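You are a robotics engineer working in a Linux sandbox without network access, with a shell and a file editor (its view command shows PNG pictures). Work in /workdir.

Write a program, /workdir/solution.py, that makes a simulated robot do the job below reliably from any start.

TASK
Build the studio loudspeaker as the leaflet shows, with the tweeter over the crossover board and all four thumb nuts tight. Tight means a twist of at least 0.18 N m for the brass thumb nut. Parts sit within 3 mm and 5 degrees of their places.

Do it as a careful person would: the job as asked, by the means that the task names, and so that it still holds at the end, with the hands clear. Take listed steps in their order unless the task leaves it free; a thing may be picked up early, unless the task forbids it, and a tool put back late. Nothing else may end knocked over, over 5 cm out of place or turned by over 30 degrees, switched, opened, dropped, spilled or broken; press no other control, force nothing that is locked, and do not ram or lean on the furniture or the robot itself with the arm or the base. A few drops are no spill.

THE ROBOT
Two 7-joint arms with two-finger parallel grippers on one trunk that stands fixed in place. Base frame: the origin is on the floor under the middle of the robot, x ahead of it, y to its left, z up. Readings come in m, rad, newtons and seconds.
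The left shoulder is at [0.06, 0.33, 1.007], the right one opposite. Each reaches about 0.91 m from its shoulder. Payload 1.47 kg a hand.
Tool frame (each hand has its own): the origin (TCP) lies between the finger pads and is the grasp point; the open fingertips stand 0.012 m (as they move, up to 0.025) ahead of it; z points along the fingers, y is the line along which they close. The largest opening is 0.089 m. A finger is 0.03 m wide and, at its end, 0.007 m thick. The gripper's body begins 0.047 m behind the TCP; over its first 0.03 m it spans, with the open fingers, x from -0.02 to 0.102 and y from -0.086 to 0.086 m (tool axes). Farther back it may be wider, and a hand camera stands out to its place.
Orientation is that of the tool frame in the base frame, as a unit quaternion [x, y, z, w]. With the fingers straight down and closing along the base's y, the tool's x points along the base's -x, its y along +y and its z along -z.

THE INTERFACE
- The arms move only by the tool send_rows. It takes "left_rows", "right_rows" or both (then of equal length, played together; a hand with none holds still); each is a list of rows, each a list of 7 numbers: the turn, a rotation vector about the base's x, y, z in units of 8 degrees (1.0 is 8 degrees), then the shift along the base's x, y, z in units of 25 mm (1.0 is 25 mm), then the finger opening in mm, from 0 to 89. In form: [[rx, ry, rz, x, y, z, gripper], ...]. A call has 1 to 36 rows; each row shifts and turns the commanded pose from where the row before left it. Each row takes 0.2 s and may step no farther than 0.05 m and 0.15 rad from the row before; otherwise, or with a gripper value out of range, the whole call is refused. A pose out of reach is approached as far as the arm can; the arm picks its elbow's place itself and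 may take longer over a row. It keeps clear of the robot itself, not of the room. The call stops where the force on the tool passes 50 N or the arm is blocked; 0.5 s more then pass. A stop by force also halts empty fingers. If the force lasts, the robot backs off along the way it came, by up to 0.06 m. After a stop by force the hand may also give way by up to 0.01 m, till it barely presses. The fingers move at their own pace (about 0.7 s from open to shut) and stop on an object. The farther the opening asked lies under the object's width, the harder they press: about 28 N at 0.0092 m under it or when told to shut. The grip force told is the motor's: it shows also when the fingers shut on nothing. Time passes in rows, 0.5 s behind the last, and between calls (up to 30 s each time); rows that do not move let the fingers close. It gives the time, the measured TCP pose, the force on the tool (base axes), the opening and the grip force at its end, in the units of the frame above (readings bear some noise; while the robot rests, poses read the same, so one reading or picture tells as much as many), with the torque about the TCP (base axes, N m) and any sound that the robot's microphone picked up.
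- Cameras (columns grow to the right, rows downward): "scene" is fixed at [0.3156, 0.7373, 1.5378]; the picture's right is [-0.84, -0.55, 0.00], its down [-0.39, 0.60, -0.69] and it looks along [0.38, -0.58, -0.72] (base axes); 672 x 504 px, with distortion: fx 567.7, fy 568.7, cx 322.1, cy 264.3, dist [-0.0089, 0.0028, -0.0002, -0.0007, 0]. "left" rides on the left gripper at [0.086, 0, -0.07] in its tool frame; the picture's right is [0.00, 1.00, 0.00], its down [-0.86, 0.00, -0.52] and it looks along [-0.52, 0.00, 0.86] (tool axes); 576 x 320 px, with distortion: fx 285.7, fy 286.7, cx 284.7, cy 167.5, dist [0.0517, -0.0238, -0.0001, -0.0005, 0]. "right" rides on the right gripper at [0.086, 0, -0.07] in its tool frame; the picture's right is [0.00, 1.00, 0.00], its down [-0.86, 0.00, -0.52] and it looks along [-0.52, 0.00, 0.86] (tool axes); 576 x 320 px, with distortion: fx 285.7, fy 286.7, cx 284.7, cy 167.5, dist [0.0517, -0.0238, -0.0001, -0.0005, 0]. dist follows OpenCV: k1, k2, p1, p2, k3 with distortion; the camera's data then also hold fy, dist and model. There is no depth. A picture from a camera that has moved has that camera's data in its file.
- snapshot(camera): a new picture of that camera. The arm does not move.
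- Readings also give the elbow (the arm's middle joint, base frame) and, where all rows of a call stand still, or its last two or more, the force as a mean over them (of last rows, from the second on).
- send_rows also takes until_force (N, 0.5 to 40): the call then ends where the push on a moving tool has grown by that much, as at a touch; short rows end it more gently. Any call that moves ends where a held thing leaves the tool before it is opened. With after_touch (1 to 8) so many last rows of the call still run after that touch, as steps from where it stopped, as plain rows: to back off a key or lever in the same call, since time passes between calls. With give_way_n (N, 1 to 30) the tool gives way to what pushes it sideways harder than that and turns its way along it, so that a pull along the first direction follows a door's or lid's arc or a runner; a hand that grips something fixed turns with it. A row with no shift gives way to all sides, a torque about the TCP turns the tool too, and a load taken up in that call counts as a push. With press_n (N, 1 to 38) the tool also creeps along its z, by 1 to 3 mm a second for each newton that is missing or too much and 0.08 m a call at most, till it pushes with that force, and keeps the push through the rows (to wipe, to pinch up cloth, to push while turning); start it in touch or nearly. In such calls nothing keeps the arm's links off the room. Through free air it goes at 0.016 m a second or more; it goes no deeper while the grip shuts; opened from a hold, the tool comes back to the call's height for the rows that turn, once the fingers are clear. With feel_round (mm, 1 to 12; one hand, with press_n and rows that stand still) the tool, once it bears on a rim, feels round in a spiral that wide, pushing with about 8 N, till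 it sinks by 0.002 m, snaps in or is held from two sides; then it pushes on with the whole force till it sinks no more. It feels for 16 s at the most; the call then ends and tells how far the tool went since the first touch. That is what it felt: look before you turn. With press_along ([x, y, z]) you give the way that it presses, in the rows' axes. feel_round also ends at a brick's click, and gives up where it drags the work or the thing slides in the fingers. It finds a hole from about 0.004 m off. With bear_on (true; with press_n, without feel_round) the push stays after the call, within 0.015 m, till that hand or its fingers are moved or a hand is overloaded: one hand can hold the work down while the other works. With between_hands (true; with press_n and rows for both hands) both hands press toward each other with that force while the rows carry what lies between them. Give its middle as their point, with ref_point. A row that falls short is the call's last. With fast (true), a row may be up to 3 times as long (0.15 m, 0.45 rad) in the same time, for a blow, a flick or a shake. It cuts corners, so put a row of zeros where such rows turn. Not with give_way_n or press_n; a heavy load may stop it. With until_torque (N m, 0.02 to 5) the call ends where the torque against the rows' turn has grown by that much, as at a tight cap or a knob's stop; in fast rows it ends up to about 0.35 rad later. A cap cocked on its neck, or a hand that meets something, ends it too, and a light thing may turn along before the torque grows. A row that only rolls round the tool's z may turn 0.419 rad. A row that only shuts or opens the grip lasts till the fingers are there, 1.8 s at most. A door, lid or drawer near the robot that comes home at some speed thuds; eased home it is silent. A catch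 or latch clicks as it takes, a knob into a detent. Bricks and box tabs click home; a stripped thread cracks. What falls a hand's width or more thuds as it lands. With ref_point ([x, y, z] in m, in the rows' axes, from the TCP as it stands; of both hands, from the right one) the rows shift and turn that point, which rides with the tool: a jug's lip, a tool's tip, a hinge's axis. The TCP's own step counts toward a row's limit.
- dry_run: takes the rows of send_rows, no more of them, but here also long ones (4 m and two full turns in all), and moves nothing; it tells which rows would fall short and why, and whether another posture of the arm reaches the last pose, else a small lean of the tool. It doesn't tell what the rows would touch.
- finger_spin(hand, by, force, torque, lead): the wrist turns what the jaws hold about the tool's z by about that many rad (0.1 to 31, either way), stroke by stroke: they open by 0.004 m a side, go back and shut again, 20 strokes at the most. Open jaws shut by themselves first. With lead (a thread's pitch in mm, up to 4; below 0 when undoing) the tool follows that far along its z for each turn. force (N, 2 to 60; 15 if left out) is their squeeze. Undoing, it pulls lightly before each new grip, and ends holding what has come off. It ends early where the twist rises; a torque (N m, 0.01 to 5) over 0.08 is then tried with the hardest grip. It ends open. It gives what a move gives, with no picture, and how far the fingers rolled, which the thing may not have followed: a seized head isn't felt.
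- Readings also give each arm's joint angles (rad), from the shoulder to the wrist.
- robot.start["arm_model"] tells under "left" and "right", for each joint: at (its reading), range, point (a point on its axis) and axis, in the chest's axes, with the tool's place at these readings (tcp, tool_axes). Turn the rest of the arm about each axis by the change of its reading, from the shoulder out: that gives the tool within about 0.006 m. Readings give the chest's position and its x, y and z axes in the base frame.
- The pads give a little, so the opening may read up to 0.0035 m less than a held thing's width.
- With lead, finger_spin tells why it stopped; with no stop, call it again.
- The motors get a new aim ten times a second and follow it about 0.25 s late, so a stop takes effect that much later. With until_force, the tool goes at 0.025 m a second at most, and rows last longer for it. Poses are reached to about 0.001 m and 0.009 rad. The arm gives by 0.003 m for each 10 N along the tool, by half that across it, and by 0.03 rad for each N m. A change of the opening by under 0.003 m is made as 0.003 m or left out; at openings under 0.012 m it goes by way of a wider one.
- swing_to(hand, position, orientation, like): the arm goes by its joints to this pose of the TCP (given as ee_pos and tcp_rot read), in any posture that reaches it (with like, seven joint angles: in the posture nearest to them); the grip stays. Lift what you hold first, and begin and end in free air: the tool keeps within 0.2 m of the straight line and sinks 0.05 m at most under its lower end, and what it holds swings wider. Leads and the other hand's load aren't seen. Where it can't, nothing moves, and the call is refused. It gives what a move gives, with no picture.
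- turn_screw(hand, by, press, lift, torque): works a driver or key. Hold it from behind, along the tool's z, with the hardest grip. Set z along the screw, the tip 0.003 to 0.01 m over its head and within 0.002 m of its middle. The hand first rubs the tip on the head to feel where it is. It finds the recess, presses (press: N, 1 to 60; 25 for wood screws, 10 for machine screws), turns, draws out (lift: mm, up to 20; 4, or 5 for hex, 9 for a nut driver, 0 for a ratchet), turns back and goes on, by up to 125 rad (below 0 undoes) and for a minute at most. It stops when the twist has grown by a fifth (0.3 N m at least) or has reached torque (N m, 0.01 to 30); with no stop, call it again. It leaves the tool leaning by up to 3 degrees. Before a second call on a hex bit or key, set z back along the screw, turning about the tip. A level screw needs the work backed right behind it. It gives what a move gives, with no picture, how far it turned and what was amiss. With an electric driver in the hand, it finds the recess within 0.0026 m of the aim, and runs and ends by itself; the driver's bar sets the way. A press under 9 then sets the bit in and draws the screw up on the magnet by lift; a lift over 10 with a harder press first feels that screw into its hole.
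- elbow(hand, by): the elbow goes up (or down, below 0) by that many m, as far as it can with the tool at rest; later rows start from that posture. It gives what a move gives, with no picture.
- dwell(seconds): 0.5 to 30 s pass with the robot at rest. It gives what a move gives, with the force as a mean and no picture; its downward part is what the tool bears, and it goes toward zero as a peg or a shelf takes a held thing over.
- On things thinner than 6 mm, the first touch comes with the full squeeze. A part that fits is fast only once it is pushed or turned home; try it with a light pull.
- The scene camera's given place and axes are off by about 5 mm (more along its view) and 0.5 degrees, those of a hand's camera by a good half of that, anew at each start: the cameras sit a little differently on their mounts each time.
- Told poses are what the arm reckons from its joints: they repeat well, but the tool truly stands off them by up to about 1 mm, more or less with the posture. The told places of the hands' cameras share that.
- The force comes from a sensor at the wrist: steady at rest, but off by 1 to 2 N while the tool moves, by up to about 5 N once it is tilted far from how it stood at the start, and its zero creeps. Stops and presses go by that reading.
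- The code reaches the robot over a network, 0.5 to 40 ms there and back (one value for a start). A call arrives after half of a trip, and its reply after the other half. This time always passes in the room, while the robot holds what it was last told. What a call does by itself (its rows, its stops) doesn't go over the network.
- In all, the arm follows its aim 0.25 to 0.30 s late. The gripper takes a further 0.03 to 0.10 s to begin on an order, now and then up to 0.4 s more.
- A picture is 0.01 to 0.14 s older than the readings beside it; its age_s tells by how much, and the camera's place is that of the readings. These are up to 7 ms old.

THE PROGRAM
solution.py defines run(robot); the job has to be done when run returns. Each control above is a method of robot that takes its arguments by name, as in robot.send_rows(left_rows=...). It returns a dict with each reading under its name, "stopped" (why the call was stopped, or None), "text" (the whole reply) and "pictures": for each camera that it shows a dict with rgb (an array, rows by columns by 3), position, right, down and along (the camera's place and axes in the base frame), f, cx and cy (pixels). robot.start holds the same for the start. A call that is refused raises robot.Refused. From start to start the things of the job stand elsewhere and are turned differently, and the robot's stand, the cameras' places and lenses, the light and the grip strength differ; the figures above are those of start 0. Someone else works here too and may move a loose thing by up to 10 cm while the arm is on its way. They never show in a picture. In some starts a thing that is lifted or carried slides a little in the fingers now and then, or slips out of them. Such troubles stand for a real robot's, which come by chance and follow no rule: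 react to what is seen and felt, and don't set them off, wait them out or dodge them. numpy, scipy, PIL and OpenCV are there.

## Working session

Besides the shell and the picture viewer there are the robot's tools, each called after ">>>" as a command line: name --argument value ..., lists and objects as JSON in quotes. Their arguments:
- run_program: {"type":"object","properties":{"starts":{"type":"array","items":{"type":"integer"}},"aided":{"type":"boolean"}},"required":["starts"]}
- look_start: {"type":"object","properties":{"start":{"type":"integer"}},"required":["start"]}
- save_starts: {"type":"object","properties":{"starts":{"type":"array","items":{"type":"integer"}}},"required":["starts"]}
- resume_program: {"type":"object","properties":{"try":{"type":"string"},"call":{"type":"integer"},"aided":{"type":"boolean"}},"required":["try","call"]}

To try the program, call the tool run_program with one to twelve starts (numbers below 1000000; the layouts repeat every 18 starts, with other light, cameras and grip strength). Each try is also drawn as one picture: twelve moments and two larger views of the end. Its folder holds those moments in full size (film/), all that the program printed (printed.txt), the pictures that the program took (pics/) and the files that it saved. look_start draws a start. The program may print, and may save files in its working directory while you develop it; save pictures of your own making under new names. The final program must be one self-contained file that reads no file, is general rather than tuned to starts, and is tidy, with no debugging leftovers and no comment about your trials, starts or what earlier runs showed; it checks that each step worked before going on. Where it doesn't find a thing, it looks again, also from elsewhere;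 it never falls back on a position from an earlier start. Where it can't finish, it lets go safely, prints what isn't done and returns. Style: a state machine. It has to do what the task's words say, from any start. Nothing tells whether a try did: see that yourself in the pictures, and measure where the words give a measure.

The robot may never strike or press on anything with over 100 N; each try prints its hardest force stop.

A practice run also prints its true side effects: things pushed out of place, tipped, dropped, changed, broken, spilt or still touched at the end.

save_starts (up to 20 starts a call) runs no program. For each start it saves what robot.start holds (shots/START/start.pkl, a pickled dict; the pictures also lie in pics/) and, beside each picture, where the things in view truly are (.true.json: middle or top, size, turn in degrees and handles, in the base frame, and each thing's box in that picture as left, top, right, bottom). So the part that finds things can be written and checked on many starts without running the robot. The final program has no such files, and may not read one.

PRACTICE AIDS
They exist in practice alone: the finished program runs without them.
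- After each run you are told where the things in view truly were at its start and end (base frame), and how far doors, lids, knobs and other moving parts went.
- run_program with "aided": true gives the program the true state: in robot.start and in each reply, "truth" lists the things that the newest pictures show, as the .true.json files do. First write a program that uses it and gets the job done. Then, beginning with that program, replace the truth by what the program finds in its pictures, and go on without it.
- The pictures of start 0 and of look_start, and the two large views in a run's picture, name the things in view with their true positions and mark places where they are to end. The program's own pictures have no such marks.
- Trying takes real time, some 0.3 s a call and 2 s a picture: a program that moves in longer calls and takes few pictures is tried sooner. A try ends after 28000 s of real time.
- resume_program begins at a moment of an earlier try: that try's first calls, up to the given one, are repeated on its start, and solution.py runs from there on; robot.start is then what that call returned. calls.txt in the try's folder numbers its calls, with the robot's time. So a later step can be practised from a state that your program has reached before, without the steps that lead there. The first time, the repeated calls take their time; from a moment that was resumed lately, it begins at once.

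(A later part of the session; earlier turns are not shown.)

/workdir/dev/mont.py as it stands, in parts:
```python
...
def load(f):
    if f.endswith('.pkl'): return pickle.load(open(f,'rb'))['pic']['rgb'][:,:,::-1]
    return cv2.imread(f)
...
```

```bash
cd /workdir && ls -la src dev && cat src/10_geometry.py src/12_parts.py
```

```text
dev:
total 56
drwxr-xr-x 2 agent agent 4096 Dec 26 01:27 .
drwxr-xr-x 9 agent agent 4096 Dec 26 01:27 ..
-rw-r--r-- 1 agent agent 4547 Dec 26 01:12 base.py
-rw-r--r-- 1 agent agent  781 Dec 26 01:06 explore1.py
-rw-r--r-- 1 agent agent 1712 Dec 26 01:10 explore2.py
-rw-r--r-- 1 agent agent 1296 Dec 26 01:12 explore3.py
-rw-r--r-- 1 agent agent 1426 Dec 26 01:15 explore4.py
-rw-r--r-- 1 agent agent 1153 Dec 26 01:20 gather.py
-rw-r--r-- 1 agent agent 1139 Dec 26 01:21 gather2.py
-rw-r--r-- 1 agent agent  912 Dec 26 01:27 gather3.py
-rw-r--r-- 1 agent agent  337 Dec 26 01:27 log.py
-rw-r--r-- 1 agent agent 3182 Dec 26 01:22 meas.py
-rw-r--r-- 1 agent agent  801 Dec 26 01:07 mont.py

src:
total 44
drwxr-xr-x 2 agent agent  4096 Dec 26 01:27 .
drwxr-xr-x 9 agent agent  4096 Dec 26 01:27 ..
-rw-r--r-- 1 agent agent  2513 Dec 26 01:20 10_geometry.py
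-rw-r--r-- 1 agent agent 10900 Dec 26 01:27 12_parts.py
-rw-r--r-- 1 agent agent  5798 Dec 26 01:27 20_hand.py
-rw-r--r-- 1 agent agent 11514 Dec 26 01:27 30_vision.py
import itertools
from dataclasses import dataclass, field, replace

import cv2
import numpy as np
from scipy.optimize import least_squares
from scipy.spatial.transform import Rotation

MM = 0.001
DEG = np.pi / 180
UP = np.array([0.0, 0.0, 1.0])


class Trouble(Exception):
    """A step did not work out; the state machine decides what follows."""


# ------------------------------------------------------------------ geometry

def turn(vector):
    return Rotation.from_rotvec(vector).as_matrix()


def turn_vector(matrix):
    return Rotation.from_matrix(matrix).as_rotvec()


def wrap(angle, period=2 * np.pi):
    return (angle + period / 2) % period - period / 2


def bearing(vector):
    return np.arctan2(vector[1], vector[0])


def level(angle):
    return np.array([np.cos(angle), np.sin(angle), 0.0])


def norm(vector):
    return np.linalg.norm(vector, axis=-1)


@dataclass(frozen=True, eq=False)
class Pose:
    p: np.ndarray
    R: np.ndarray

    @staticmethod
    def flat(x, y, z, yaw=0.0):
        return Pose(np.array([x, y, z], float), turn(yaw * UP))

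    def __matmul__(self, other):
        return Pose(self.p + self.R @ other.p, self.R @ other.R)

    def inverse(self):
        return Pose(-self.R.T @ self.p, self.R.T)

    def apply(self, points):
        return np.asarray(points) @ self.R.T + self.p

    def local(self, points):
        return (np.asarray(points) - self.p) @ self.R

    def shifted(self, shift):
        return Pose(self.p + shift, self.R)

    def raised(self, height):
        return self.shifted(height * UP)

    def at_height(self, z):
        return self.raised(z - self.p[2])

    def nudged(self, change):
        """Shifted and turned about its own origin, both in the parent's axes."""
        return Pose(self.p + change[:3], turn(change[3:]) @ self.R)

    @property
    def yaw(self):
        return bearing(self.R[:, 0])

    @property
    def tilt(self):
        return np.arccos(np.clip(self.R[2, 2], -1, 1))


FINGERS_DOWN = np.diag([1.0, -1.0, -1.0])


def attitude(heading, lean=0.0, toward=0.0):
    """Tool axes with the camera on the side `heading` and the fingers leaning `toward`."""
    return turn(lean * level(toward - np.pi / 2)) @ turn(heading * UP) @ FINGERS_DOWN


def split_attitude(R):
    """The heading and the lean (as a turn vector) that make up these tool axes."""
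    axis = np.cross(-UP, R[:, 2])
    lean = axis / max(norm(axis), 1e-9) * np.arctan2(norm(axis), -R[2, 2])
    return bearing((turn(-lean) @ R)[:, 0]), lean


# ------------------------------------------------------------ shapes of things

@dataclass(frozen=True)
class Solid:
    """An upright box (half sizes hx, hy) or cylinder (radius r), in metres."""
    x: float
    y: float
    z0: float
    z1: float
    hx: float = 0.0
    hy: float = 0.0
    r: float = 0.0

    def side_distance(self, points):
        out = np.abs(points[..., :2] - (self.x, self.y)) - (self.hx, self.hy)
        return norm(np.maximum(out, 0)) + np.minimum(out.max(-1), 0) - self.r

    def distance(self, points):
        """Signed distance to the solid with all that lies under it."""
        side, over = self.side_distance(points), points[..., 2] - self.z1
        return np.hypot(np.maximum(side, 0), np.maximum(over, 0)) + np.minimum(np.maximum(side, over), 0)

    def crossing(self, eye, points, grow):
        """Where each sight line enters and leaves the solid: 0 is the eye and 1 the point."""
        start, way = eye - (self.x, self.y, (self.z0 + self.z1) / 2), points - eye + 1e-12
        half = np.array([self.hx + self.r, self.hy + self.r, (self.z1 - self.z0) / 2]) + grow
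        bounds = np.stack([(-half - start) / way, (half - start) / way])
        enter, leave = bounds.min(0).max(-1), bounds.max(0).min(-1)
        if self.r:
            square = (way[..., :2] ** 2).sum(-1)
            middle = -(way[..., :2] @ start[:2]) / square
            spread = np.sqrt(np.maximum(middle ** 2 - (start[:2] @ start[:2] - half[0] ** 2) / square, 0))
            enter, leave = np.maximum(enter, middle - spread), np.minimum(leave, middle + spread)
        return enter, leave

    def rims(self):
        if self.r:
            return np.vstack([circle_edge(self.x, self.y, z, self.r) for z in (self.z0, self.z1)])
        return np.vstack([box_edge(self.x, self.y, z, self.hx, self.hy) for z in (self.z0, self.z1)])

    def flanks(self, eye):
        """The upright lines that can bound the solid in a picture taken from `eye`."""
        if self.r:
            sight = eye[:2] - (self.x, self.y)
            aside = np.arccos(min(self.r / norm(sight), 1.0))
            feet = [self.r * level(bearing(sight) + s * aside)[:2] for s in (-1, 1)]
        else:
            feet = [(a * self.hx, b * self.hy) for a in (-1, 1) for b in (-1, 1)]
        return np.vstack([line_edge((self.x + x, self.y + y, self.z0), (self.x + x, self.y + y, self.z1))
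                          for x, y in feet])

    def skin(self, spacing=6 * MM):
        """Points all over the solid's surface."""
        if self.r:
            heights = np.linspace(self.z0, self.z1, 2 + int((self.z1 - self.z0) / spacing))
            return np.vstack([circle_edge(self.x, self.y, z, self.r)[:, :3] for z in heights])
        spans = [(self.x - self.hx, self.x + self.hx), (self.y - self.hy, self.y + self.hy), (self.z0, self.z1)]
        grid = np.stack(np.meshgrid(*[np.linspace(a, b, 2 + int((b - a) / spacing)) for a, b in spans]), -1)
        outer = np.ones(grid.shape[:3], bool)
        outer[1:-1, 1:-1, 1:-1] = False
        return grid[outer]


def line_edge(a, b):
    """Edge samples: rows of point and tangent."""
    a, b = np.array(a), np.array(b)
    count = int(np.clip(norm(b - a) / (2.5 * MM), 1, 36))
    along = (np.arange(count)[:, None] + 1) / (count + 1)
    return np.hstack([a + along * (b - a), np.tile((b - a) / norm(b - a), (count, 1))])


def circle_edge(x, y, z, r):
    angle = np.linspace(0, 2 * np.pi, int(np.clip(r / (0.4 * MM), 14, 64)), endpoint=False)
    cos, sin = np.cos(angle), np.sin(angle)
    return np.stack([x + r * cos, y + r * sin, z + 0 * cos, -sin, cos, 0 * cos], 1)


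def box_edge(x, y, z, hx, hy):
    corners = [(x - hx, y - hy, z), (x + hx, y - hy, z), (x + hx, y + hy, z), (x - hx, y + hy, z)]
    return np.vstack([line_edge(corners[i - 1], corners[i]) for i in range(4)])


# The five helpers below take millimetres.

def drum(r, z0, z1, x=0, y=0):
    return Solid(x * MM, y * MM, z0 * MM, z1 * MM, r=r * MM)


def slab(hx, hy, z0, z1, x=0, y=0):
    return Solid(x * MM, y * MM, z0 * MM, z1 * MM, hx * MM, hy * MM)


def ring(r, z, x=0, y=0):
    return circle_edge(x * MM, y * MM, z * MM, r * MM)


def frame(hx, hy, z, x=0, y=0):
    return box_edge(x * MM, y * MM, z * MM, hx * MM, hy * MM)


def place(x, y, z):
    return Pose.flat(x * MM, y * MM, z * MM)


@dataclass(frozen=True)
class Patch:
    """A region of a thing, at one height, that has a colour or lacks it."""
    colour: str
    z: float
    inside: tuple
    outside: tuple = ()
    present: bool = True


@dataclass(frozen=True, eq=False)
class Kind:
    """A sort of thing. Its origin is the middle of its foot."""
    name: str
    solids: tuple
    marks: tuple = ()            # sharp edges on its faces
    outlined: bool = True        # whether its outline is fitted too
    patches: tuple = ()
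    symmetry: float = 0.0        # the turn after which it looks the same; 0 for round things
    seat: Pose = None            # its place in the cabinet
    grip_width: float = 0.0
    grip_at: tuple = (0, 0, 0)   # the middle between the fingertips
    grip_headings: tuple = ()    # the ways that the hand may face on it; none for any
    grip_play: float = 0.012     # how much wider the fingers come in

    @property
    def height(self):
        return max(s.z1 for s in self.solids)

    @property
    def radius(self):
        return max(np.hypot(abs(s.x) + s.hx, abs(s.y) + s.hy) + s.r for s in self.solids)


STUDS = [(x, y) for x in (56, -56) for y in (96, -96)]
WOOFER_HOLE, TWEETER_HOLE, PORT_HOLE = (0, 38), (23, -56), (-33, -56)
BRIDGE = np.subtract(TWEETER_HOLE, WOOFER_HOLE)
FINGER_HALF_WIDTH = 15


def plate_kind(name, colour, thickness, radii, z):
    """A plate is held by the bridge between its woofer and tweeter holes, which is near its middle."""
    holes = list(zip(radii, (WOOFER_HOLE, TWEETER_HOLE, PORT_HOLE)))
    near, far = (np.sqrt(r ** 2 - FINGER_HALF_WIDTH ** 2) for r in radii[:2])
    width = norm(BRIDGE) - near - far
    x, y = WOOFER_HOLE + BRIDGE / norm(BRIDGE) * (near + width / 2)
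    top = thickness * MM
    return Kind(
        name, (slab(70, 110, 0, thickness),), outlined=False, symmetry=2 * np.pi, seat=place(0, 0, z),
        marks=(frame(70, 110, thickness), *(ring(r, thickness, *at) for r, at in holes),
               *(ring(3.6, thickness, *at) for at in STUDS)),
        patches=(Patch(colour, top, (slab(67, 107, 0, 0),), tuple(drum(r + 3, 0, 0, *at) for r, at in holes)),
                 Patch(colour, top, tuple(drum(r - 5, 0, 0, *at) for r, at in holes[:1]), present=False),
                 Patch(colour, top, tuple(drum(r - 8, 0, 0, *at) for r, at in holes[1:]), present=False),
                 Patch(colour, top, (slab(82, 122, 0, 0),), (slab(75, 115, 0, 0),), present=False)),
        grip_width=width * MM, grip_at=(x * MM, y * MM, -4 * MM), grip_play=0.005,
        grip_headings=(bearing(BRIDGE) + np.pi / 2, bearing(BRIDGE) - np.pi / 2))


def band(colour, z, inner, outer, present=True):
    return Patch(colour, z * MM, (drum(outer, 0, 0),), (drum(inner, 0, 0),) if inner else (), present)


KIT_BOARD = Kind(
    "kit board", (slab(175, 450, -12, 0),), marks=(frame(175, 450, 0),), outlined=False, symmetry=np.pi)
FIXTURES = (drum(11, 0, 12, -92, 110), drum(39, 0, 9, -90, 340),
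            slab(60, 100, 0, 16, 80, 275), slab(60, 100, 0, 16, 80, -275))
STUD_SOLIDS = tuple(drum(3, 84, 124, *at) for at in STUDS)
CABINET = Kind(
    "cabinet", symmetry=2 * np.pi, outlined=False,
    solids=(slab(70, 110, 0, 12), *(slab(6, 110, 0, 84, x=x) for x in (-64, 64)),
            *(slab(70, 6, 0, 84, y=y) for y in (-104, 104)), *STUD_SOLIDS),
    marks=(frame(70, 110, 84), frame(58, 98, 84), frame(55, 34.5, 18, y=44), frame(51, 29.5, 18, y=44)),
    patches=(Patch("wood", 0.084, (slab(68, 108, 0, 0),), (slab(50, 90, 0, 0),)),
             Patch("wood", 0.084, (slab(82, 122, 0, 0),), (slab(72, 112, 0, 0),), present=False)),
    grip_width=0.012, grip_at=(-0.064, 0, 0.064), grip_headings=(np.pi / 2, -np.pi / 2), grip_play=0.02)
BLOCK = Kind(
    "damping block", (slab(50, 28, 0.5, 29),), symmetry=np.pi, seat=place(0, 44, 12),
    patches=(Patch("white", 0.030, (slab(47, 25, 0, 0),)),
             Patch("white", 0.030, (slab(62, 40, 0, 0),), (slab(53, 31, 0, 0),), present=False)),
    grip_width=0.056, grip_at=(0, 0, 0.020), grip_headings=(0, np.pi))
CAPACITORS = tuple(slab(19.5, 4.5, 2, 11, y=y) for y in (-24.5, 24.5))
CROSSOVER = Kind(
    "crossover board", (slab(43, 32, 0, 2), drum(17, 2, 34), *CAPACITORS), symmetry=np.pi, seat=place(0, -52, 12),
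    marks=(ring(3.2, 2, x=34), ring(3.2, 2, x=-34), ring(17, 34)),
    patches=(Patch("circuit", 0.002, tuple(slab(8, 28, 0, 0, x=x) for x in (-32, 32))),
             Patch("brass", 0.010, CAPACITORS), band("dark", 34, 0, 13)),
    grip_width=0.034, grip_at=(0, 0, 0.019))
BAFFLE = plate_kind("baffle board", "wood", 12, (44.3, 21.7, 16.7), 84)
FACE_PLATE = plate_kind("face plate", "white", 8, (46.8, 24, 18), 99)
WOOFER = Kind(
    "woofer", (drum(30, 0, 14), drum(43.5, 31, 40), drum(52, 40, 43), drum(10, 30, 55), drum(4, 55, 64)),
    marks=(ring(36, 42),), seat=place(*WOOFER_HOLE, 56),
    patches=(band("brass", 40, 22, 33), band("dark", 43, 39, 50)),
    grip_width=0.020, grip_at=(0, 0, 0.045))
TWEETER = Kind(
    "tweeter", (drum(20, 0, 20), drum(28, 20, 23), drum(22.5, 23, 35)), seat=place(*TWEETER_HOLE, 76),
    patches=(band("dark", 32, 13, 24), band("dark", 29, 0, 6, False), band("dark", 25, 35, 41, False)),
    grip_width=0.045, grip_at=(0, 0, 0.026))
PORT = Kind(
    "bass port tube", (drum(15.5, 0, 43), drum(21, 43, 46), drum(17.4, 46, 56)), marks=(ring(13, 56),),
    seat=place(*PORT_HOLE, 53),
    patches=(band("slate", 52, 12, 19), band("dark", 56, 0, 10), band("slate", 46, 27, 33, False)),
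    grip_width=0.035, grip_at=(0, 0, 0.048))
NUT = Kind(
    "thumb nut", (drum(7.5, 0, 6), drum(12.7, 6, 18)), marks=(ring(3.3, 18), ring(3.3, 0)),
    patches=(band("brass", 15, 4, 10), band("brass", 15, 19, 23, False)),
    grip_width=0.0255, grip_at=(0, 0, 0.007))


@dataclass(eq=False)
class Thing:
    kind: Kind
    pose: Pose = None            # None while it is not known where it lies
    seat: Pose = None
    seated: bool = False

    def body(self):
        return self.pose, self.kind.solids


def hand_solids(opening):
    """The gripper with its camera as boxes in the tool frame, the fingers first."""
    half, tip = opening / 2 / MM, tip_ahead(opening) / MM
    steps = [(10, 7, 5, 0), (15, 7, 17, 5), (15, 12, 40, 17), (12, 18, 50, 40), (12, 32, 64, 50), (10, 41, 85, 64)]
    fingers = [slab(hx, thick / 2, tip - back, tip - front, y=side * (half + thick / 2))
               for hx, thick, back, front in steps for side in (-1, 1)]
    return (*fingers, slab(20, 46, -77, -47), slab(38, 56, -150, -77),
            slab(16, 18, -90, -52, x=86), slab(25, 25, -145, -95, x=-45))
```

```bash
cd /workdir && cat src/20_hand.py src/30_vision.py dev/log.py dev/gather3.py dev/mont.py
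```

```text
# ----------------------------------------------------------------- the hands

ROW_TURN, ROW_SHIFT, ROWS_PER_CALL = 8 * DEG, 0.025, 36
WIDE_OPEN = 0.089
CAMERA_MOUNT = np.array([0.086, 0.0, -0.07])
CAMERA_TILT = 31.2 * DEG
WRIST_BACK, WRIST_ASIDE, WRIST_REACH, WRIST_FOLD = 0.247, 0.076, 0.638, 0.30
WRIST_ROLL = 140 * DEG
ELBOW_UP = [0.0, -0.2, 0.0, 2.0, 0.0, 1.33, 0.0]


def tip_ahead(opening):
    """How far the fingertips stand ahead of the TCP: they swing on 55 mm links."""
    return np.sqrt(0.055 ** 2 - (opening / 2 - 0.009) ** 2) - 0.030


class Hand:
    """One arm: tracks its commanded pose and turns pose targets into rows."""

    def __init__(self, robot, side):
        self.robot, self.side = robot, side
        self.sign = 1 if side == "left" else -1
        self.shoulder = np.add(robot.start["arm_model"][side]["point"][0], robot.start["chest position"])
        self.home = Pose(np.array([0.48, self.shoulder[1] + 0.10 * self.sign, 1.04]), FINGERS_DOWN)
        self.readings = {}
        self.mount_error = np.zeros(6)
        self.balance = (0.0, 0.0, np.log(85))
        self.board_z = None
        self.note(robot.start)
        self.aim, self.opening_aim = self.pose, self.opening

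    def note(self, reply):
        prefix = self.side + "_"
        self.readings.update({k[len(prefix):]: v for k, v in reply.items() if k.startswith(prefix)})
        return reply

    @property
    def pose(self):
        return Pose(np.array(self.readings["ee_pos"]), Rotation.from_quat(self.readings["tcp_rot"]).as_matrix())

    @property
    def opening(self):
        return self.readings["opening"]

    @property
    def force(self):
        return np.array(self.readings["ft_force"])

    def roll(self, pose):
        """The wrist's turn at this pose, from the middle of its range."""
        return wrap(split_attitude(pose.R)[0] - bearing(pose.p - self.shoulder))

    def spare_reach(self, pose):
        """How much farther the arm could stretch at this pose; below zero it can't take it."""
        flange = pose.p - WRIST_BACK * pose.R[:, 2] - self.shoulder
        along = flange @ pose.R[:, 2]
        wrist = np.hypot(along, norm(flange - along * pose.R[:, 2]) - WRIST_ASIDE)
        return min(WRIST_REACH - wrist, wrist - WRIST_FOLD, 0.3 * (WRIST_ROLL - abs(self.roll(pose))))

    def path(self, start, end, speed, spin):
        """Poses for one row each: eased, and turning the way that the wrist allows."""
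        ends = [(bearing(pose.p - self.shoulder) + self.roll(pose), split_attitude(pose.R)[1]) for pose in (start, end)]
        (heading, lean), (to_heading, to_lean) = ends
        angle = np.hypot(to_heading - heading, norm(to_lean - lean))
        count = int(np.ceil(max(norm(end.p - start.p) / speed, angle / spin, 0.01)))
        steps = np.array([0.5] + [1.0] * (count - 1) + [0.5]) if count > 1 else np.ones(1)
        return [Pose(start.p + s * (end.p - start.p),
                     turn(lean + s * (to_lean - lean)) @ attitude(heading + s * (to_heading - heading)))
                for s in np.cumsum(steps) / steps.sum()]

    def play(self, poses, **options):
        """Sends one row for each pose. Returns why it was stopped, if it was."""
        for first in range(0, len(poses), ROWS_PER_CALL):
            rows = []
            for pose in poses[first:first + ROWS_PER_CALL]:
                rows.append([*(turn_vector(pose.R @ self.aim.R.T) / ROW_TURN).tolist(),
                             *((pose.p - self.aim.p) / ROW_SHIFT).tolist(),
                             float(np.clip(self.opening_aim / MM, 0, 89))])
                self.aim = pose
            reply = self.note(self.robot.send_rows(**{self.side + "_rows": rows}, **options))
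            if reply["stopped"] or "press_n" in options or "give_way_n" in options:
                self.aim = self.pose
                return reply["stopped"]
        return None

    def move(self, *targets, speed=0.04, spin=0.12, **options):
        poses, start = [], self.aim
        for target in targets:
            poses += self.path(start, target, speed, spin)
            start = target
        return self.play(poses, **options)

    def go(self, *targets, **options):
        """A move through free air, which has to arrive."""
        stopped = self.move(*targets, **options)
        miss, twist = self.pose.p - self.aim.p, turn_vector(self.pose.R @ self.aim.R.T)
        if stopped or norm(miss) > 6 * MM or norm(twist) > 3 * DEG:
            self.aim = self.pose
            raise Trouble(f"the {self.side} arm did not get where it was sent ({stopped or 'it fell short'})")
        self.aim = self.aim.nudged(0.25 * np.r_[miss, twist])

    def settle(self, target, within=0.4 * MM, **options):
        """Goes to the target and corrects until the reading agrees with it."""
        self.go(target, **options)
        for attempt in range(6):
            miss = np.r_[target.p - self.pose.p, turn_vector(target.R @ self.pose.R.T)]
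            if norm(miss[:2]) < within * (1 + attempt / 6) and norm(miss[3:]) < 0.4 * DEG:
                return
            self.play([self.aim.nudged(0.7 * miss).raised(2 * MM), self.aim.nudged(0.7 * miss)])

    def set_opening(self, opening):
        self.opening_aim = opening
        self.play([self.aim])

    def swing_home(self):
        """Takes the elbow-up posture, with the wrist in the middle of its range."""
        quaternion = Rotation.from_matrix(self.home.R).as_quat()
        self.note(self.robot.swing_to(hand=self.side, position=self.home.p.tolist(),
                                      orientation=quaternion.tolist(), like=ELBOW_UP))
        self.aim = self.pose

    def picture(self):
        reply = self.note(self.robot.snapshot(camera=self.side))
        return Picture(reply["pictures"][self.side], self)


# -------------------------------------------------------------------- vision

BOARD_GREEN = np.log([0.70, 0.86])   # red and blue against green on the kit board
EDGE_STRENGTH = 0.035                # the weakest step in log colour, for each pixel, that counts as an edge


def soft(value, edge, width):
    return np.clip(0.5 + (value - edge) / (2 * width), 0, 1)


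class Picture:
    """A picture of a hand's camera, with the hand's pose at that moment."""

    def __init__(self, data, hand):
        self.data, self.hand = data, hand
        self.tool, self.opening = hand.pose, hand.opening
        axes = np.column_stack([data["right"], data["down"], data["along"]])
        self.told = Pose(np.array(data["position"], float), Rotation.from_matrix(axes).as_matrix())
        rgb = np.asarray(data["rgb"], np.float32)
        self.size = np.array(rgb.shape[1::-1])
        self.tones = np.log(cv2.GaussianBlur(rgb, (0, 0), 0.6) + 0.35 * np.median(rgb) + 5)
        self.smooth = np.log(cv2.GaussianBlur(rgb, (0, 0), 0.9) + 4)
        self.colours = None

    @property
    def camera(self):
        error = self.hand.mount_error
        return self.told @ Pose(error[:3], turn(error[3:]))

    def project(self, points):
        data, local = self.data, self.camera.local(points)
        depth = np.maximum(local[..., 2], 1e-3)
        x, y = np.clip(local[..., 0] / depth, -1.6, 1.6), np.clip(local[..., 1] / depth, -1.2, 1.2)
        k1, k2, p1, p2, k3 = data["dist"]
        r2 = x * x + y * y
        radial = 1 + r2 * (k1 + r2 * (k2 + r2 * k3))
        return np.stack([data["f"] * (x * radial + 2 * p1 * x * y + p2 * (r2 + 2 * x * x)) + data["cx"],
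                         data["fy"] * (y * radial + p1 * (r2 + 2 * y * y) + 2 * p2 * x * y) + data["cy"]], -1)

    def shows(self, points, screens=(), border=4):
        """Which points lie in the picture, hidden neither by the fingers nor by the bodies in `screens`."""
        pixels = self.project(points)
        seen = ((pixels > border) & (pixels < self.size - 1 - border)).all(-1)
        eye = self.camera.p
        for pose, solids in [(self.tool, hand_solids(self.opening)[:10]), *screens]:
            local_eye, local = pose.local(eye), pose.local(points[seen])
            clear = np.ones(len(local), bool)
            for solid in solids:
                enter, leave = solid.crossing(local_eye, local, 1.2 * MM if pose is self.tool else -0.3 * MM)
                clear &= (enter >= leave) | (enter > 1) | (leave < 0)
            seen[seen] = clear
        return seen

    def colour(self, name):
        """How much each pixel belongs to a colour class, judged against the green of the kit board."""
        if self.colours is None:
            light = self.smooth.mean(-1)
            red, blue = self.smooth[..., 0] - self.smooth[..., 1], self.smooth[..., 2] - self.smooth[..., 1]
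            green = (red < -0.12) & (red > -0.7) & (blue < 0.06) & (red + blue < -0.22)
            if green.mean() > 0.03:
                self.hand.balance = (np.median(red[green]) - BOARD_GREEN[0], np.median(blue[green]) - BOARD_GREEN[1],
                                     np.percentile(light[green], 65))
            red, blue, light = (a - b for a, b in zip((red, blue, light), self.hand.balance))
            grey = soft(red, -0.24, 0.06) * soft(-red, -0.17, 0.06) * soft(blue, -0.22, 0.08)
            brass = soft(-blue, 1.0, 0.15) * soft(red, -0.05, 0.1) * soft(-red, -0.6, 0.1)
            self.colours = {
                "board": soft(-red, 0.22, 0.06) * soft(red, -0.7, 0.1) * soft(-blue, -0.03, 0.06),
                "circuit": soft(-red, 0.7, 0.15),
                "brass": brass,
                "wood": soft(red - blue, 0.38, 0.1) * soft(red, 0.1, 0.06) * (1 - brass),
                "white": grey * soft(light, 0.33, 0.12) * soft(-blue, -0.16, 0.06),
                "slate": grey * soft(-light, -0.2, 0.15),
                "dark": soft(-light, 0.55, 0.2) * soft(-red, -0.25, 0.1)}
        return self.colours[name].astype(np.float32)

    def edges(self, kind, pose, screens):
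        """The edge samples of a thing that this picture should show, in the thing's frame."""
        eye = pose.local(self.camera.p)
        samples = [np.zeros((0, 6)), *kind.marks]
        if kind.outlined:
            outline = np.vstack([edge for solid in kind.solids for edge in (solid.rims(), solid.flanks(eye))])
            for solid in kind.solids:
                enter, leave = solid.crossing(eye, outline[:, :3], -0.15 * MM)
                outline = outline[enter >= leave]
            samples.append(outline)
        samples = np.vstack(samples)
        return samples[self.shows(pose.apply(samples[:, :3]), [(pose, kind.solids), *screens])]

    def find_edges(self, points, tangents, span):
        """Looks across each expected edge for the real one: its pixel, its normal and whether there is one."""
        pixels = self.project(points)
        along = self.project(points + 1e-4 * tangents) - pixels
        along /= norm(along)[:, None] + 1e-12
        across = along[:, ::-1] * (1, -1)
        offsets = np.arange(-span - 1, span + 1.01, 0.5)
        profile = 0
        for aside in (-1, 0, 1):
            at = ((pixels + aside * along)[:, None] + offsets[:, None] * across[:, None]).astype(np.float32)
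            profile = profile + cv2.remap(self.tones, at[..., 0], at[..., 1], cv2.INTER_CUBIC,
                                          borderMode=cv2.BORDER_REPLICATE) / 3
        slope, offsets = norm(profile[:, 2:] - profile[:, :-2]), offsets[1:-1]
        peaks = (slope[:, 1:-1] >= slope[:, :-2]) & (slope[:, 1:-1] >= slope[:, 2:])
        best = np.argmax(slope[:, 1:-1] * peaks * np.exp(-0.5 * (offsets[1:-1] / span) ** 2), 1) + 1
        before, top, after = (slope[np.arange(len(best)), best + k] for k in (-1, 0, 1))
        offset = offsets[best] + 0.25 * np.clip((before - after) / np.minimum(before - 2 * top + after, -1e-9), -1, 1)
        floor = np.maximum(EDGE_STRENGTH, 0.3 * slope.max(1))
        return pixels + offset[:, None] * across, across, peaks.any(1) & (top > floor)


ON_A_SURFACE = np.array([0.02, 0.02, 1e-5, 1e-5, 1e-5, 0.3])


@dataclass
class Fit:
    pose: Pose
    quality: float       # the share of the expected edges that were found in place
    count: int           # how many edge samples should have been in view


def fit_edges(kind, pose, pictures, freedom=ON_A_SURFACE, axes=np.eye(3), screens=(), spans=(7, 5, 3, 2, 2),
              calibrate=False):
    """Moves a thing's model onto its edges in the pictures.

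    `freedom` tells how far it may be off, along and about `axes`. With `calibrate`, the error
    of the camera's mount is solved for as well.
    """
    hand = pictures[0].hand
    scale = np.r_[freedom, [0.003] * 3, [0.006] * 3] if calibrate else np.asarray(freedom, float)
    pivot = pose @ Pose.flat(0, 0, kind.grip_at[2])

    def moved(x):
        change = x * scale
        if calibrate:
            hand.mount_error = change[6:]
        return pivot.nudged(np.r_[axes @ change[:3], axes @ change[3:6]]) @ pivot.inverse() @ pose

    def misses(x):
        now = moved(x)
        return np.concatenate([((picture.project(now.apply(points)) - pixels) * across).sum(1)
                               for picture, points, pixels, across in matches])

    x = np.zeros(len(scale))
    for span in spans:
        now, matches, count = moved(x), [], 0
        for picture in pictures:
            samples = picture.edges(kind, now, screens)
            count += len(samples)
            if len(samples):
                pixels, across, found = picture.find_edges(now.apply(samples[:, :3]), samples[:, 3:] @ now.R.T, span)
                matches.append((picture, samples[found, :3], pixels[found], across[found]))
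        if sum(len(match[1]) for match in matches) < 8:
            return Fit(pose, 0.0, count)
        for _ in range(4):
            miss = misses(x)
            slopes = np.stack([(misses(x + 1e-4 * unit) - miss) / 1e-4 for unit in np.eye(len(x))], 1)
            weighted = slopes.T / (1 + (miss / (0.25 * span)) ** 2)
            x = x - np.linalg.solve(weighted @ slopes + np.eye(len(x)), weighted @ miss + x)
    return Fit(moved(x), float((np.abs(misses(x)) < 0.8).sum() / count), count)


class Overhead:
    """Pictures laid onto level planes over a stretch of the bench, to find things by their colours."""

    def __init__(self, pictures, low, high, cell, screens=()):
        self.pictures, self.cell, self.screens = pictures, cell, screens
        self.grid = np.stack(np.meshgrid(np.arange(low[0], high[0], cell), np.arange(low[1], high[1], cell),
                                         indexing="ij"), -1)
        self.planes = {}

    def plane(self, colour, z):
        """The summed colour and the summed weight of the pictures that show each cell."""
        z = round(z, 3)
        if z not in self.planes:
            points = np.dstack([self.grid, np.full(self.grid.shape[:2], z)])
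            self.planes[z] = []
            for picture in self.pictures:
                sight = picture.camera.p - points
                weight = picture.shows(points, self.screens, 1) * (sight[..., 2] / norm(sight)) ** 6
                self.planes[z].append((picture, picture.project(points).astype(np.float32), weight.astype(np.float32)))
        views = self.planes[z]
        weight = sum(w for _, _, w in views)
        share = sum(cv2.remap(picture.colour(colour), at[..., 0], at[..., 1], cv2.INTER_LINEAR) * w
                    for picture, at, w in views) / (weight + 1e-6)
        return share, (weight > 1e-3).astype(np.float32)

    def candidates(self, kind, floor, count=3, least=0.45):
        """The likeliest poses of a thing that stands at the height `floor`, best first."""
        half = int((kind.radius + 0.02) / self.cell)
        steps = np.arange(-half, half + 1) * self.cell
        stencil = np.stack(np.meshgrid(steps, steps, [0.0], indexing="ij"), -1)[:, :, 0]
        yaws = np.arange(0, kind.symmetry, 0.006 / kind.radius) if kind.symmetry else [0.0]
        maps = [self.plane(patch.colour, floor + patch.z) for patch in kind.patches]
        best, best_yaw = np.zeros(self.grid.shape[:2]), np.zeros(self.grid.shape[:2])
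        for yaw in yaws:
            local, score = stencil @ turn(yaw * UP), 1.0
            for patch, (share, seen) in zip(kind.patches, maps):
                mask = np.any([s.side_distance(local) < 0 for s in patch.inside], 0)
                for solid in patch.outside:
                    mask &= solid.side_distance(local) > 0
                mask = mask.astype(np.float32) / mask.sum()
                agree = cv2.filter2D(share if patch.present else seen - share, -1, mask, borderType=cv2.BORDER_CONSTANT)
                shown = cv2.filter2D(seen, -1, mask, borderType=cv2.BORDER_CONSTANT)
                unseen = 0.3 if patch.present else 0.6
                score = score * np.clip((agree + 0.25 * unseen * (1 - shown)) / (0.25 + 0.75 * shown), 0, 1)
            best_yaw = np.where(score > best, yaw, best_yaw)
            best = np.maximum(best, score)
        found = []
        for _ in range(count):
            at = np.unravel_index(np.argmax(best), best.shape)
            if best[at] ** (2 / len(maps)) < least:
                break
            found.append((best[at] ** (2 / len(maps)), Pose.flat(*self.grid[at], floor, wrap(best_yaw[at]))))
            best[norm(self.grid - self.grid[at]) < min(1.5 * kind.radius, 0.03)] = 0
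        return found
import pickle
_log=[]; _tag=['']
_picture=Hand.picture
def _logged(self):
    p=_picture(self)
    _log.append(dict(data=p.data,side=self.side,p=p.tool.p,R=p.tool.R,opening=p.opening,tag=_tag[0],mount=self.mount_error.copy(),board_z=self.board_z))
    return p
Hand.picture=_logged
def save_log(): pickle.dump(_log,open('log.pkl','wb'))
def run(robot):
    H={s:Hand(robot,s) for s in ('left','right')}
    truth=robot.start['truth']
    y0=[t for t in truth if 'face plate' in t['name']][0]['centre'][1]+0.275
    for h in H.values(): h.swing_home()
    down=attitude(0,CAMERA_TILT,0)
    try:
      for h in H.values():
        _tag[0]='survey'
        for x,y in ((0.58,0.43),(0.58,0.27),(0.58,0.08)):
            h.go(Pose(np.array([x,y*h.sign,1.03]),down)); h.picture()
        _tag[0]='behind'
        h.go(Pose(np.array([0.76,y0+0.12*h.sign,1.0]),attitude(0,CAMERA_TILT,0))); h.picture()
        _tag[0]='cal'
        c=np.array([0.735,y0+0.275*h.sign,0.78])
        for hd,ln,up in ((-90,0,0.12),(0,28,0.11),(0,0,0.10),(90,0,0.12)):
            h.go(Pose(c+[-0.025 if ln==0 else 0,0,up],attitude(hd*DEG*h.sign,ln*DEG,0))); h.picture()
        h.go(h.home)
    except Trouble as e: print(e,h.pose.p,h.readings['joint angles'])
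    save_log()
import sys,pickle,cv2,numpy as np
def load(f):
    if f.endswith('.pkl'): return pickle.load(open(f,'rb'))['pic']['rgb'][:,:,::-1]
    return cv2.imread(f)
def mont(ims,cols,scale=1,flip=False):
    ims=[cv2.resize(np.ascontiguousarray(i[::-1,::-1] if flip else i),None,fx=scale,fy=scale,interpolation=cv2.INTER_CUBIC if scale>=1 else cv2.INTER_AREA) for i in ims]
    H=max(i.shape[0] for i in ims);W=max(i.shape[1] for i in ims)
    ims=[np.pad(i,((0,H-i.shape[0]),(0,W-i.shape[1]),(0,0))) for i in ims]
    while len(ims)%cols: ims.append(np.zeros_like(ims[0]))
    return np.vstack([np.hstack(ims[i:i+cols]) for i in range(0,len(ims),cols)])
if __name__=='__main__':
    out,cols,scale,flip=sys.argv[1:5]
    cv2.imwrite(out,mont([load(f) for f in sys.argv[5:]],int(cols),float(scale),flip=='1'))
```

```bash
cd /workdir && python3 -c "
import json
d=json.load(open('shots/0/pics/000_scene.true.json'))
print(json.dumps(d)[:3000])
"; ls shots/0/pics runs | head -40; cat dev/base.py | head -60
```

```text
{"time_s": 0.0, "things": [{"name": "crossover board", "centre": [0.584, 0.353, 0.769], "size": [0.064, 0.086, 0.034], "yaw": 79.0, "tilt": 0, "foot_top_z": [0.752, 0.786], "box": [283, 371, 352, 432]}, {"name": "damping block", "centre": [0.535, -0.014, 0.767], "size": [0.056, 0.1, 0.03], "yaw": 3.0, "tilt": 0, "foot_top_z": [0.752, 0.782], "box": [423, 238, 471, 290]}, {"name": "baffle board", "centre": [0.735, 0.395, 0.774], "size": [0.22, 0.14, 0.012], "yaw": -90.0, "tilt": 0, "foot_top_z": [0.768, 0.78], "box": [140, 302, 299, 446]}, {"name": "woofer", "centre": [0.565, 0.46, 0.784], "size": [0.104, 0.104, 0.064], "yaw": -90.0, "tilt": 0, "foot_top_z": [0.752, 0.816], "box": [248, 415, 323, 487]}, {"name": "tweeter", "centre": [0.522, -0.198, 0.769], "size":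 [0.056, 0.056, 0.035], "yaw": 51.0, "tilt": 0, "foot_top_z": [0.752, 0.787], "box": [478, 199, 490, 223]}, {"name": "bass port tube", "centre": [0.501, 0.1, 0.78], "size": [0.042, 0.042, 0.057], "yaw": -31.0, "tilt": 0, "foot_top_z": [0.752, 0.809], "box": [427, 288, 453, 323]}, {"name": "loudspeaker face plate", "centre": [0.735, -0.155, 0.772], "size": [0.22, 0.14, 0.008], "yaw": -90.0, "tilt": 0, "foot_top_z": [0.768, 0.776], "box": [337, 150, 442, 229]}, {"name": "brass thumb nut", "centre": [0.639, -0.154, 0.761], "size": [0.026, 0.025, 0.018], "yaw": 0.0, "tilt": 0, "foot_top_z": [0.752, 0.77], "box": [423, 199, 436, 211]}, {"name": "brass thumb nut", "centre": [0.598, -0.135, 0.761], "size": [0.026, 0.025, 0.018], "yaw": -88.0, "tilt": 0, "foot_top_z": [0.752, 0.77], "box": [437, 211, 450, 224]}, {"name": "brass thumb nut", "centre": [0.481, 0.194, 0.761], "size": [0.026, 0.025, 0.018], "yaw": 178.0, "tilt": 0, "foot_top_z": [0.752, 0.77], "box": [415, 346, 432, 364]}, {"name": "brass thumb nut", "centre": [0.546, -0.105, 0.761], "size": [0.026, 0.025, 0.018], "yaw": 139.0, "tilt": 0, "foot_top_z": [0.752, 0.77], "box": [454, 228, 468, 242]}, {"name": "loudspeaker kit board", "centre": [0.655, 0.12, 0.754], "size": [0.9, 0.35, 0.028], "yaw": -90.0, "tilt": 0, "foot_top_z": [0.74, 0.768], "box": [102, 142, 486, 530]}, {"name": "loudspeaker cabinet", "centre": [0.717, 0.12, 0.814], "size": [0.22, 0.14, 0.124], "yaw": -90.0, "tilt": 0, "foot_top_z": [0.752, 0.876], "box": [258, 185, 391, 329]}]}
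runs:
002_start0
003_start0
004_start0
005_start0
006_start17
006_start2
006_start6
006_start8
007_start6
007_start8
008_start0
008_start1
008_start10
008_start12
008_start15
008_start2
008_start6
008_start7
008_start8

shots/0/pics:
000_left.json
000_left.png
000_left.true.json
000_right.json
000_right.png
000_right.true.json
000_scene.json
000_scene.png
000_scene.true.json
import numpy as np, cv2, pickle, json
from scipy.spatial.transform import Rotation as Rot
np.set_printoptions(precision=4, suppress=True, linewidth=160)
DOWN = np.diag([-1.0, 1.0, -1.0])
def rz(a): return Rot.from_rotvec([0,0,a]).as_matrix()
def rv(v): return Rot.from_rotvec(v).as_matrix()
def tool(yaw=0, lean=0, toward=None):
    """yaw about z (deg), then lean (deg) so that fingers point toward azimuth `toward`."""
    if toward is None: toward = yaw
    a=np.radians(toward)
    return rv(np.radians(lean)*np.array([np.sin(a),-np.cos(a),0]))@rz(np.radians(yaw))@DOWN
CAM=np.array([0.086,0,-0.07])
class Bot:
    def __init__(s, robot):
        s.r=robot; s.last=robot.start; s.g={h:robot.start[h+'_opening']*1000 for h in ('left','right')}
        s.n=0
    def take(s,rep):
        s.last={**s.last,**rep}; return rep
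    def pos(s,h): return np.array(s.last[h+'_ee_pos'])
    def rot(s,h): return Rot.from_quat(s.last[h+'_tcp_rot']).as_matrix()
    def rows(s,h,p,R,g,step=0.04,turn=0.13):
        d=np.asarray(p)-s.pos(h); w=Rot.from_matrix(R@s.rot(h).T).as_rotvec()
        n=max(1,int(np.ceil(max(np.linalg.norm(d)/step,np.linalg.norm(w)/turn))))
        return [list(np.degrees(w)/8/n)+list(d/0.025/n)+[g]]*n
    def go(s,h,p,R=None,g=None,step=0.04,turn=0.13,**kw):
        R=s.rot(h) if R is None else R
        if g is not None: s.g[h]=g
        rows=s.rows(h,p,R,float(np.clip(s.g[h],0,89)),step,turn)
        for i in range(0,len(rows),36):
            rep=s.take(s.r.send_rows(**{h+'_rows':[[float(x) for x in r] for r in rows[i:i+36]]},**kw))
            if rep['stopped']: break
        print(h,'go',np.array(p),'->',s.pos(h),'rot err',round(np.degrees(Rot.from_matrix(R@s.rot(h).T).magnitude()),2),'F',rep.get(h+'_ft_force'),'open',rep.get(h+'_opening'),rep['stopped'], s.last[h+'_joint angles'])
        return rep
    def snap(s,cam,name=None):
        rep=s.take(s.r.snapshot(camera=cam)); pic=rep['pictures'][cam]
        s.n+=1
        pickle.dump({'pic':pic,'rep':{k:v for k,v in rep.items() if k!='pictures'}},open(f'snap_{name or s.n}.pkl','wb'))
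        return pic
def ray(pic,uv):
    K=np.array([[pic['f'],0,pic['cx']],[0,pic['fy'],pic['cy']],[0,0,1]])
    n=cv2.undistortPoints(np.asarray(uv,float).reshape(-1,1,2),K,np.asarray(pic['dist'],float)).reshape(-1,2)
    return n[:,:1]*np.array(pic['right'])+n[:,1:]*np.array(pic['down'])+np.array(pic['along'])
def onplane(pic,uv,z):
    d=ray(pic,uv); o=np.array(pic['position'])
    return o+d*((z-o[2])/d[:,2:])
def project(pic,P):
    P=np.asarray(P,float); q=P-np.array(pic['position'])
    z=q@np.array(pic['along']); x=q@np.array(pic['right'])/z; y=q@np.array(pic['down'])/z
    k1,k2,p1,p2,k3=pic['dist']; r2=x*x+y*y; k=1+r2*(k1+r2*(k2+r2*k3))
    return np.stack([pic['f']*(x*k+2*p1*x*y+p2*(r2+2*x*x))+pic['cx'],pic['fy']*(y*k+p1*(r2+2*y*y)+2*p2*x*y)+pic['cy']],-1)
def tri(pics,uvs):
    A=np.zeros((3,3));b=np.zeros(3)
    for pic,uv in zip(pics,uvs):
        d=ray(pic,uv)[0]; d/=np.linalg.norm(d); M=np.eye(3)-np.outer(d,d); A+=M; b+=M@np.array(pic['position'])
    return np.linalg.solve(A,b)
class Kin:
    def __init__(s,start,h):
        m=start['arm_model'][h]; s.at=np.array(m['at']); s.rng=np.array(m['range']); c=np.array(start['chest position'])
        s.pt=np.array(m['point'])+c; s.ax=np.array(m['axis']); s.ax/=np.linalg.norm(s.ax,axis=1)[:,None]
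        s.tcp=np.array(m['tcp'])+c; s.R=Rot.from_matrix(np.array(m['tool_axes']).T).as_matrix()
```

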